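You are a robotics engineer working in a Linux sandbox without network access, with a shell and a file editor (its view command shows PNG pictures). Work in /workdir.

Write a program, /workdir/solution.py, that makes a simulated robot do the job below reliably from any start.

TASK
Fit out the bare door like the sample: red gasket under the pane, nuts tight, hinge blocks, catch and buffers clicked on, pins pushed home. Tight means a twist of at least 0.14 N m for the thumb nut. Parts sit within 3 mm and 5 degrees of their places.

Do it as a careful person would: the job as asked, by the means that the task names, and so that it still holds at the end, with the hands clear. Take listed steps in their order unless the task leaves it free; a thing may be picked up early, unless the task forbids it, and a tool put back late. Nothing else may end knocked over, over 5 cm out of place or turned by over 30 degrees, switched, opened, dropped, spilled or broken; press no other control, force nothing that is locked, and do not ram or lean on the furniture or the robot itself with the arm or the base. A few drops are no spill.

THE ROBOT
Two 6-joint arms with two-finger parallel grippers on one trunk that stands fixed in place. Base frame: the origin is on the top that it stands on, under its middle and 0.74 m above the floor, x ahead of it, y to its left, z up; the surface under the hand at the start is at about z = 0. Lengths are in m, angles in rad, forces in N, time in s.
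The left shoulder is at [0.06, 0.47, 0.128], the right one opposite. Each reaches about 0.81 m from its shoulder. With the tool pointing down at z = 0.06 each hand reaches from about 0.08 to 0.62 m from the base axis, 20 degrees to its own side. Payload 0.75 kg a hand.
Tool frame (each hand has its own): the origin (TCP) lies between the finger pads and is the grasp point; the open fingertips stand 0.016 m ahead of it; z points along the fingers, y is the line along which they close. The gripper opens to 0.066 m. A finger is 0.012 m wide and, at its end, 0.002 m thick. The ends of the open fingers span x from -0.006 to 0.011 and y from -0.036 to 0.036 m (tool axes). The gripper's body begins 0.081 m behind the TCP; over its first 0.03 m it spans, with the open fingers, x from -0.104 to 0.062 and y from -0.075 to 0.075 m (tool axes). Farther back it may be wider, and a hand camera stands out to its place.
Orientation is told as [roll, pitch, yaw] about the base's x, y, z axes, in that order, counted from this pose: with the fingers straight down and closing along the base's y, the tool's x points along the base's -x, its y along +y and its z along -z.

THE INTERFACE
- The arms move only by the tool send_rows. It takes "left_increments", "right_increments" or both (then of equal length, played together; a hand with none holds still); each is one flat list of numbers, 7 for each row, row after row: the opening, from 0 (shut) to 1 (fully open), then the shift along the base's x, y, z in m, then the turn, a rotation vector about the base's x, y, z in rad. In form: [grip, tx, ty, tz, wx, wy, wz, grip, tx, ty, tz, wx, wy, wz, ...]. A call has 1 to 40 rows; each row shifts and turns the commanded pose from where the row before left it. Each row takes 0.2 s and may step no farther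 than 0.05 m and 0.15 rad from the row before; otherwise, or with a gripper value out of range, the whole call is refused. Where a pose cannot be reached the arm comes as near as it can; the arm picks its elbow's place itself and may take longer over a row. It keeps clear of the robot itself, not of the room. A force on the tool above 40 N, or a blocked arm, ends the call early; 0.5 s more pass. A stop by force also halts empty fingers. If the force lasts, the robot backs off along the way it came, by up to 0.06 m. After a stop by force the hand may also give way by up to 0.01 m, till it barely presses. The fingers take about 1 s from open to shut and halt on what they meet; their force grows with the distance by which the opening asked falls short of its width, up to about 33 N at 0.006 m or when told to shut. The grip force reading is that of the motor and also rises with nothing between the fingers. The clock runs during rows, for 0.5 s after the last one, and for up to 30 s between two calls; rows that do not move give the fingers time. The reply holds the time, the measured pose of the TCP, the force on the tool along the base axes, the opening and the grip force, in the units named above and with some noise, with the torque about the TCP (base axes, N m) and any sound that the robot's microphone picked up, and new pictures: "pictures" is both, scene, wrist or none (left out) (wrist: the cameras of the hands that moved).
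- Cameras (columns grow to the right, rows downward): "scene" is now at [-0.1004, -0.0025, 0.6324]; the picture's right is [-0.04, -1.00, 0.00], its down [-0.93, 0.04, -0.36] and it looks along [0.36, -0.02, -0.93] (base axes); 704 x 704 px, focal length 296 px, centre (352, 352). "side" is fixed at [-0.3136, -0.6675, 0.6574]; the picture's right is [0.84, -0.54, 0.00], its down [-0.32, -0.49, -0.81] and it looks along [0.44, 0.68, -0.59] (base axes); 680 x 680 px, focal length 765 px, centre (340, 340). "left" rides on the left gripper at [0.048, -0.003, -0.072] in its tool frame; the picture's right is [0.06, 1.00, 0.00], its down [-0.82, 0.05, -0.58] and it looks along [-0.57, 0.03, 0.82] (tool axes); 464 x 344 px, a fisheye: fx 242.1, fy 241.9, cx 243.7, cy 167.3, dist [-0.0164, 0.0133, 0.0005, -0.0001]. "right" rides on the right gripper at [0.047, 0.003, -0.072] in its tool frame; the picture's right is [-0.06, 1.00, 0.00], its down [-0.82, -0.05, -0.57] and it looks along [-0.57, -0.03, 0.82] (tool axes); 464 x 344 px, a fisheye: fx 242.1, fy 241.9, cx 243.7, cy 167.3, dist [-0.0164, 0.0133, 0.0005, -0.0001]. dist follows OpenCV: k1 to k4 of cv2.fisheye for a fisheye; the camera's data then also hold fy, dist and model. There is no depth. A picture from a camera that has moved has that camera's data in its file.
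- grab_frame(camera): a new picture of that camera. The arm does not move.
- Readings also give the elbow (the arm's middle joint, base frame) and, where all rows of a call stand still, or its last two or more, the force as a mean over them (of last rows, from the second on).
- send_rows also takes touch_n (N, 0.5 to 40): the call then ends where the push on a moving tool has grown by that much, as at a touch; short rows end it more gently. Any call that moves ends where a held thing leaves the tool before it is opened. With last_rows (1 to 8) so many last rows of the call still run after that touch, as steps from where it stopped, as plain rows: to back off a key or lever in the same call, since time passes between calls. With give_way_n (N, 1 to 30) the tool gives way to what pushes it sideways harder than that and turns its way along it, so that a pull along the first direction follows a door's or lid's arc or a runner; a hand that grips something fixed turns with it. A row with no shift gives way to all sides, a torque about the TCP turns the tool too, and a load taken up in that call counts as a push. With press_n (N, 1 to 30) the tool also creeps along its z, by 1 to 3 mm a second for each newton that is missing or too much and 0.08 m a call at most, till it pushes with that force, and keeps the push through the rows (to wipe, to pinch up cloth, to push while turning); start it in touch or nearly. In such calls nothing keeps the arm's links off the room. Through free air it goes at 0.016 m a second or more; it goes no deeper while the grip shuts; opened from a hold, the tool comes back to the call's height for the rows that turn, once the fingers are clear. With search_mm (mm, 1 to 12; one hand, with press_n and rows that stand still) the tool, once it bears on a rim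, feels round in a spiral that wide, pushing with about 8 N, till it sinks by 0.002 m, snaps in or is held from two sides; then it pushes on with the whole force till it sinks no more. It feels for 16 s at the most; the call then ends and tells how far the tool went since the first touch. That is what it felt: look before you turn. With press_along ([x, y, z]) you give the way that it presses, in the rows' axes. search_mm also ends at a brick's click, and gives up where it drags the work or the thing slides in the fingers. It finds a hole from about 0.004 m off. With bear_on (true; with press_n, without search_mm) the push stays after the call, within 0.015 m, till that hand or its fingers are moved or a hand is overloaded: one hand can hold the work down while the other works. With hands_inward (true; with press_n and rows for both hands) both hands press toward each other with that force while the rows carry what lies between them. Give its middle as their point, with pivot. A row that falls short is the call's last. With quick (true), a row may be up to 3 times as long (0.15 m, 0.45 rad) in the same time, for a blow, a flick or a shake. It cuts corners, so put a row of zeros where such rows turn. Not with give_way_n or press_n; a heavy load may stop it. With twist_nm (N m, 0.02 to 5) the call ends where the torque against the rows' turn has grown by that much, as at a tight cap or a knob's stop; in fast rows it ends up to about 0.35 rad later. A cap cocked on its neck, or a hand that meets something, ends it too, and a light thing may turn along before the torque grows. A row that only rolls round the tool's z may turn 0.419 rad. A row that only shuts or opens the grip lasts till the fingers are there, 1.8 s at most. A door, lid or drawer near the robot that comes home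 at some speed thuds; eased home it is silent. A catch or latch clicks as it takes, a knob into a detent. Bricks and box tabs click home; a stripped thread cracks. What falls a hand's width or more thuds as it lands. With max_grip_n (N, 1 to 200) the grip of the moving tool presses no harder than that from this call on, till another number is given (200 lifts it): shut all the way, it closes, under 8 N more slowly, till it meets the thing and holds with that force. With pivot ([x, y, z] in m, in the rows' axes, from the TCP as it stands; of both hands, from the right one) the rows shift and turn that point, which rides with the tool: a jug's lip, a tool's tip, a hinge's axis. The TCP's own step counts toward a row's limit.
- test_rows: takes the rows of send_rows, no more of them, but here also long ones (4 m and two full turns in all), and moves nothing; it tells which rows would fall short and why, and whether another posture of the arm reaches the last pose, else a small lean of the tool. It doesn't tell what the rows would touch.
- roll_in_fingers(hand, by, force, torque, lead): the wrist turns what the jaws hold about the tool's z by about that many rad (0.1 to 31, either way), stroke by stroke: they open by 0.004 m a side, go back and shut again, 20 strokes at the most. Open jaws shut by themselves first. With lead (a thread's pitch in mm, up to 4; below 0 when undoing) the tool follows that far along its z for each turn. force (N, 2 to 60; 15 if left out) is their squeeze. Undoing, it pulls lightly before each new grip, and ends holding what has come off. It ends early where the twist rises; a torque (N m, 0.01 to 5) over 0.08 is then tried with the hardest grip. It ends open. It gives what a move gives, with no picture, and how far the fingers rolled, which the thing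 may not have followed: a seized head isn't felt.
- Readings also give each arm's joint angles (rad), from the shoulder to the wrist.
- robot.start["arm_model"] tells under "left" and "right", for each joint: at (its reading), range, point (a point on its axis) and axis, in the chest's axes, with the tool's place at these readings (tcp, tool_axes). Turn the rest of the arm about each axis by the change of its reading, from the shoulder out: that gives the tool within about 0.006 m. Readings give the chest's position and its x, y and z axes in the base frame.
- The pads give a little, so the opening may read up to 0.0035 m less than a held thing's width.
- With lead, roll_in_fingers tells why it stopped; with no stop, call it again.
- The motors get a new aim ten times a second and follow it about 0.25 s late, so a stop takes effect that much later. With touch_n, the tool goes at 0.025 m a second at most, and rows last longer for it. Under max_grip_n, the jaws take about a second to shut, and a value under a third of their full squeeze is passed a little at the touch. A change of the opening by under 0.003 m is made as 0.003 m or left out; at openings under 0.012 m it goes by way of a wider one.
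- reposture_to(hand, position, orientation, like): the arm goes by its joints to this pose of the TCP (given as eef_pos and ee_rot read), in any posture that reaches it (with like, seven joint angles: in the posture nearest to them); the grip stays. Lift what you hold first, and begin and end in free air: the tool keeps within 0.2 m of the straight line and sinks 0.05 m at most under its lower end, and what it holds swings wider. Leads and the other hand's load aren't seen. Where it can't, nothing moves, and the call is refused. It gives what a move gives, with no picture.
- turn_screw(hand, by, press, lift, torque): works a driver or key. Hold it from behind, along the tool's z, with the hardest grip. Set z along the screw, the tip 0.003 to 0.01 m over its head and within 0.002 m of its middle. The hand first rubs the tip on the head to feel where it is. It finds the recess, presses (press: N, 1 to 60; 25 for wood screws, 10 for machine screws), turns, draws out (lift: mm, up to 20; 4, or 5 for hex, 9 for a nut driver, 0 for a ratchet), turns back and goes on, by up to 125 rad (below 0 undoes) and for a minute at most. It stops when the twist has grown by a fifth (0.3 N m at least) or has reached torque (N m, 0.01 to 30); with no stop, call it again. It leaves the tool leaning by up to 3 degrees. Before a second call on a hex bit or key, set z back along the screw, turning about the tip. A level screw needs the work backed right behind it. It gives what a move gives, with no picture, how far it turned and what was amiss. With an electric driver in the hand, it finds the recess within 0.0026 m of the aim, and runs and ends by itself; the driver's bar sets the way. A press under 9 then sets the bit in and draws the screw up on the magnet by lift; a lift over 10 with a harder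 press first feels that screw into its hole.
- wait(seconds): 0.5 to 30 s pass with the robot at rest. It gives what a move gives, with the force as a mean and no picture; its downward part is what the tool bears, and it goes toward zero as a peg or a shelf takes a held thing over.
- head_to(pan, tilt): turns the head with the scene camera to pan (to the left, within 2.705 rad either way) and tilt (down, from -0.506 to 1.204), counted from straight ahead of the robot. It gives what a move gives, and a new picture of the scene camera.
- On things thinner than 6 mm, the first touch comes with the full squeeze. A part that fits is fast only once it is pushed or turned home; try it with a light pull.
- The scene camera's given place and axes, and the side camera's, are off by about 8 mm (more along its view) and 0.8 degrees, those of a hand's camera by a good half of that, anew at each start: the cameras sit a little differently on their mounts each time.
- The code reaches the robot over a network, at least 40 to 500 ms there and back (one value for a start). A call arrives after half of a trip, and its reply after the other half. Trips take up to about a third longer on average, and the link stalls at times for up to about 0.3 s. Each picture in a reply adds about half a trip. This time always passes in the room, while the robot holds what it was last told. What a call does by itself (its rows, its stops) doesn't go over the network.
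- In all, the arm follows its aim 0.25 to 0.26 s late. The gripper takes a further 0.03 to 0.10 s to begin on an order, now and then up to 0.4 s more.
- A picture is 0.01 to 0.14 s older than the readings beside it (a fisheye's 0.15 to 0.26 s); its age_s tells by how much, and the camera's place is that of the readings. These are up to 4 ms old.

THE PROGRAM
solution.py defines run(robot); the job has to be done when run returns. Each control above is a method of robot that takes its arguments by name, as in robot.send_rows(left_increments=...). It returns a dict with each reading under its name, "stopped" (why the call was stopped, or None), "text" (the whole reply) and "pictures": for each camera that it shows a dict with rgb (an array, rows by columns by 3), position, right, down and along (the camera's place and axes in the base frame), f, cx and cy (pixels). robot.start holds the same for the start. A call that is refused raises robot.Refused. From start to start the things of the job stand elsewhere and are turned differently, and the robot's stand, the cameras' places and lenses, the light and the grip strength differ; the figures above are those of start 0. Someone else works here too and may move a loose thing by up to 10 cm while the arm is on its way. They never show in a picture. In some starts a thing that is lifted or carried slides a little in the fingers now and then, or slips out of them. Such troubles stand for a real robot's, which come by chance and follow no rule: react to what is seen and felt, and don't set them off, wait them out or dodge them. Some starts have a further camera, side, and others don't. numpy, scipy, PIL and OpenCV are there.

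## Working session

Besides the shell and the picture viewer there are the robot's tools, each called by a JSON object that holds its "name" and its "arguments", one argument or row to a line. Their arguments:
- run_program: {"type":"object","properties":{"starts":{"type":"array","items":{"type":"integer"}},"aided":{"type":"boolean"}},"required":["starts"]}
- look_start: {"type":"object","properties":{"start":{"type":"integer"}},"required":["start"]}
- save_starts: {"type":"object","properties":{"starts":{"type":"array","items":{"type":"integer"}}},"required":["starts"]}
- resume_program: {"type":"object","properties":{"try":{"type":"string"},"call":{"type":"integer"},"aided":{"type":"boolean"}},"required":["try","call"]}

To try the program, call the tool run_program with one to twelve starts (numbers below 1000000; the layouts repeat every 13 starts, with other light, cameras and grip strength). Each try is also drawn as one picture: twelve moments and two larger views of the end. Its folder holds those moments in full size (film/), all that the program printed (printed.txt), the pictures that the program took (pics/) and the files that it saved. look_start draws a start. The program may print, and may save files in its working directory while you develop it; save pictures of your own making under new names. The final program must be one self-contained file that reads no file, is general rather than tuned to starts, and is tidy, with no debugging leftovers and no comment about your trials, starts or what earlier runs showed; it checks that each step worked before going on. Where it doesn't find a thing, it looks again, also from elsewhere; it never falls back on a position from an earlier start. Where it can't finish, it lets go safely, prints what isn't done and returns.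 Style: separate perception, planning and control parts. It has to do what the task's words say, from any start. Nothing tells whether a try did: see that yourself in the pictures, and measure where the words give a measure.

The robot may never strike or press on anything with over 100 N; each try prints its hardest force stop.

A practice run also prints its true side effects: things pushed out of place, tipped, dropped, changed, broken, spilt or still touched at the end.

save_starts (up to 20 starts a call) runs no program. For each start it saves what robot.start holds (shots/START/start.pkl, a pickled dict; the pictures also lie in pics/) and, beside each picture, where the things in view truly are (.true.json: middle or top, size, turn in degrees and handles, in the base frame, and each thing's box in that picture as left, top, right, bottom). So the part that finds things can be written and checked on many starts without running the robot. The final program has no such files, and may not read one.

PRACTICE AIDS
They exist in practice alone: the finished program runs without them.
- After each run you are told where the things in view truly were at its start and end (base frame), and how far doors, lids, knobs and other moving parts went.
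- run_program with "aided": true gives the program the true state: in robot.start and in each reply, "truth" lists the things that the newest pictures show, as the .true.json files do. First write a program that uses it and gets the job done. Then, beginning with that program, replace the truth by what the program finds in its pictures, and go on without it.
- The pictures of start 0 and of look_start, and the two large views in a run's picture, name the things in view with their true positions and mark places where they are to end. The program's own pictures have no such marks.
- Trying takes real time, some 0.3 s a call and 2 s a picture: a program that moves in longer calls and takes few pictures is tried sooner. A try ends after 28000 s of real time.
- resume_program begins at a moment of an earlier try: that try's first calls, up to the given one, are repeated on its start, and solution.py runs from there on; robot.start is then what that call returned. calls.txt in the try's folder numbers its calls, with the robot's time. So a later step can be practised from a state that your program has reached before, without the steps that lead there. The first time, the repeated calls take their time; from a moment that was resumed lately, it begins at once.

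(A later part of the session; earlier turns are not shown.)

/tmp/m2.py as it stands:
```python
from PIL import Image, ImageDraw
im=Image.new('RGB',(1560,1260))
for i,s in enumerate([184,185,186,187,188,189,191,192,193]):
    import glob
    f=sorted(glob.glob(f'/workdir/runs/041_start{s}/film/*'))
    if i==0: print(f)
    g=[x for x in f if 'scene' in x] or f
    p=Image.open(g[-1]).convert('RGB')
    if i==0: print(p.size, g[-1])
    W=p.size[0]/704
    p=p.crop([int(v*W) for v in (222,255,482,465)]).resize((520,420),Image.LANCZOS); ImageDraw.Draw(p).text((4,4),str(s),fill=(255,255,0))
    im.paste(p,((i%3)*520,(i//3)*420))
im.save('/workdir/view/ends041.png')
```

View /workdir/view/ends041.png

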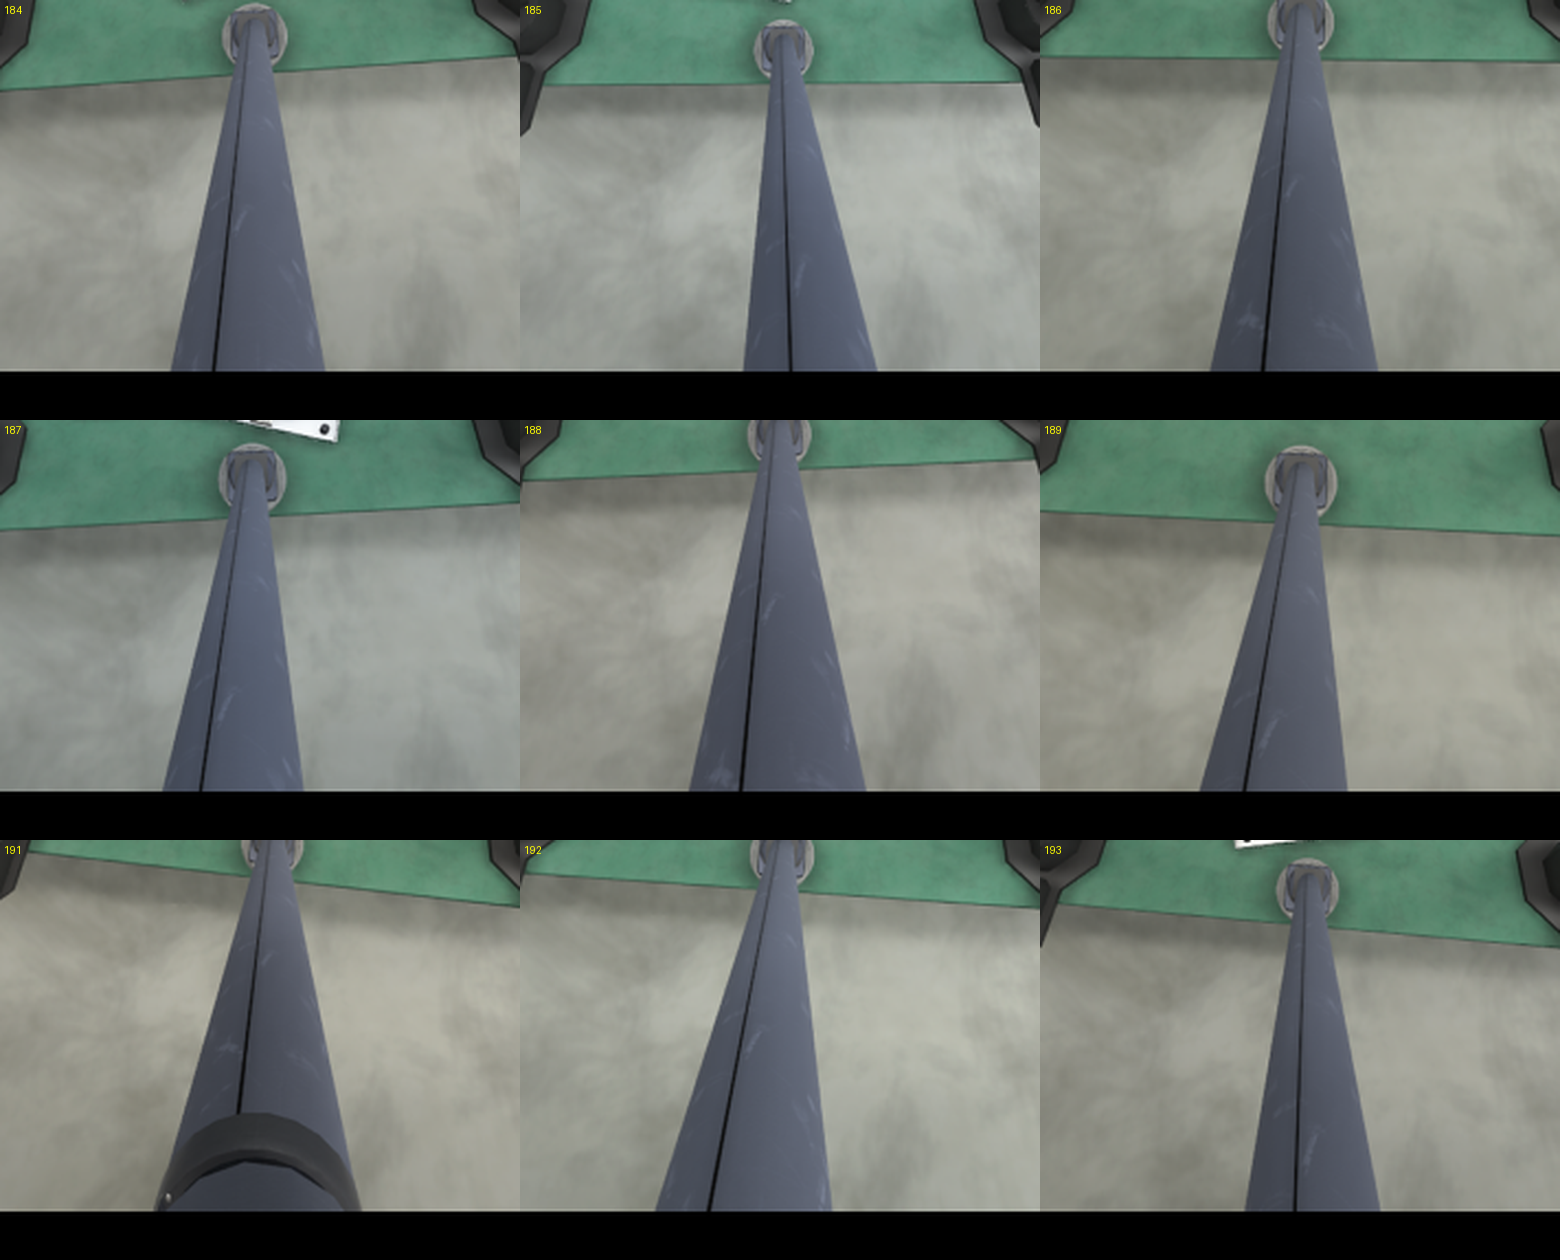

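```bash
cd /workdir; sed -i 's/p=p.crop(\[int(v\*W) for v in (222,255,482,465)\])/p=p.crop((228,135,412,283))/' /tmp/m2.py; ./py /tmp/m2.py >/dev/null; cmp solution.py old/solution_043.py && echo same; ./py tools/lint.py; grep -n "DEV\|note(\|traceback\|open(\|truth\|SEATS\[:4\]" solution.py; grep -n "^import\|^from" solution.py; ./py -c "import solution; print(solution.run, len(solution.SEATS))"
```

```text
same
unused: ['run']
long lines: []
10:from copy import copy
11:from dataclasses import dataclass, replace
12:from itertools import cycle, product
14:import cv2
15:import numpy as np
16:from scipy.spatial.transform import Rotation
<function run at 0x7fe54fd78900> 17
```

View /workdir/view/ends041.png

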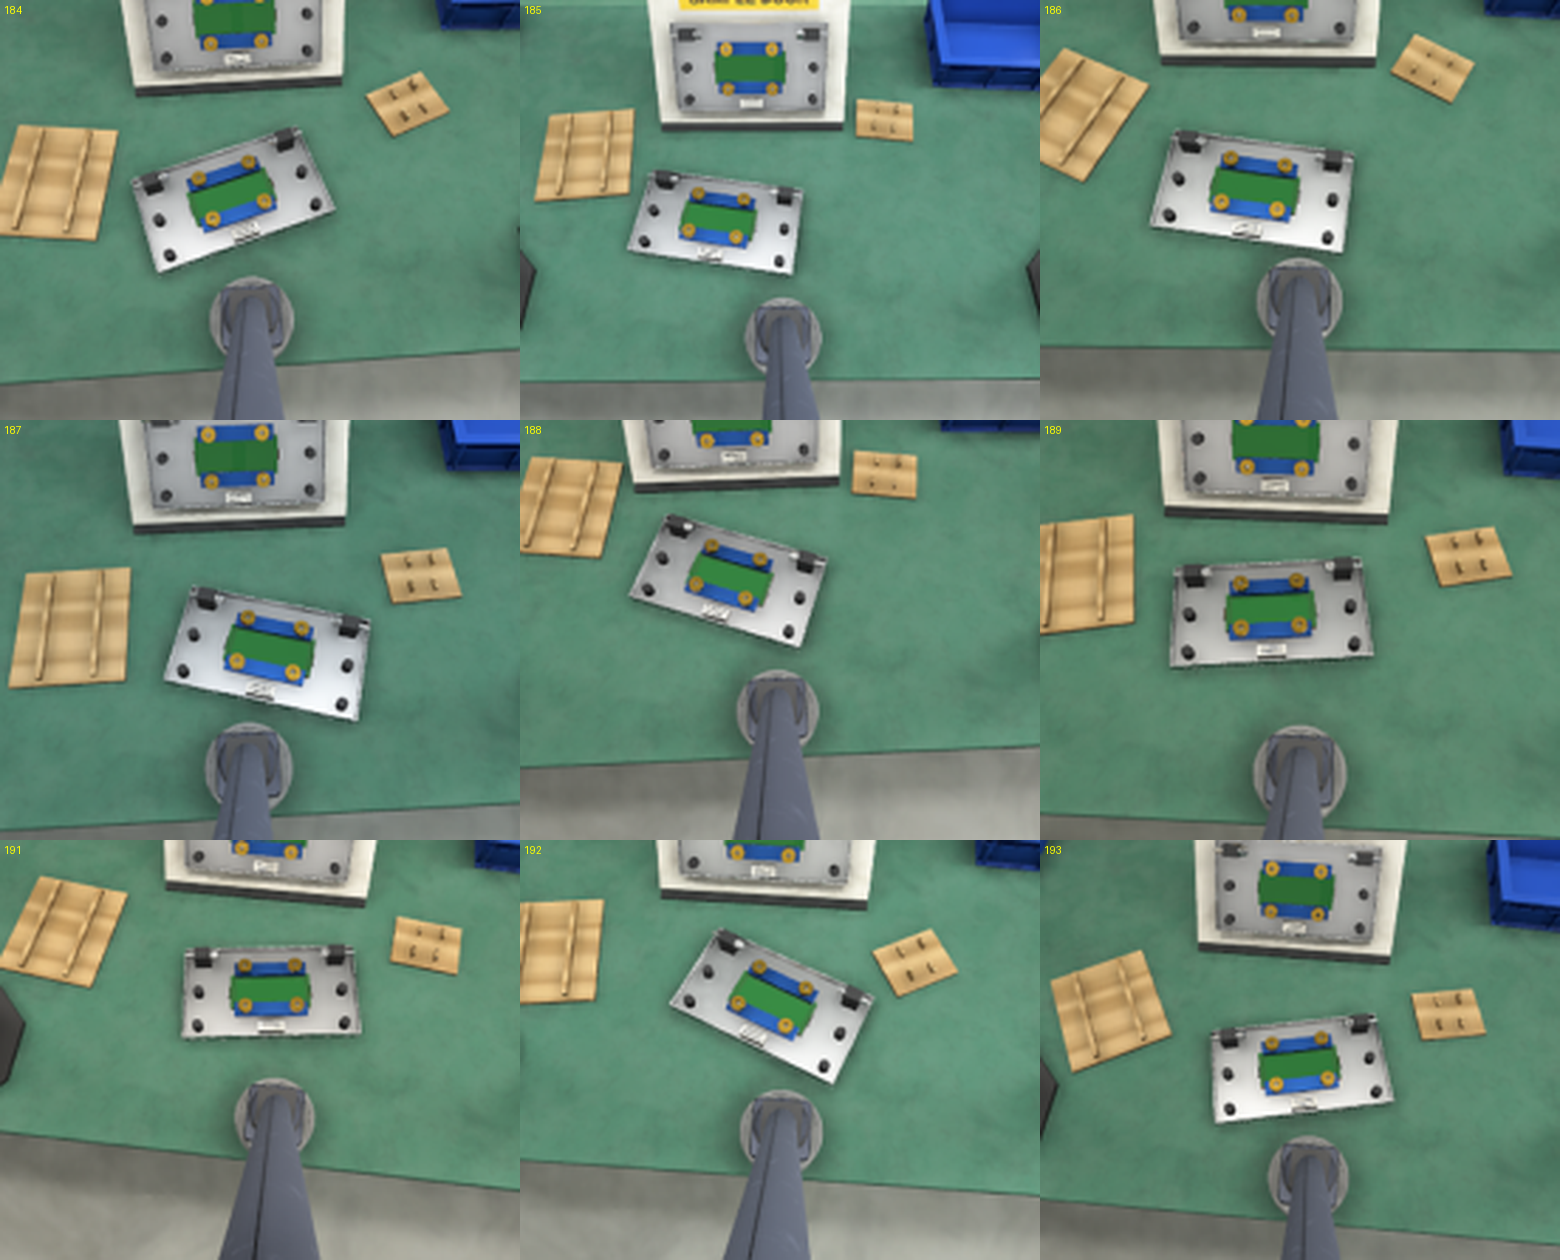

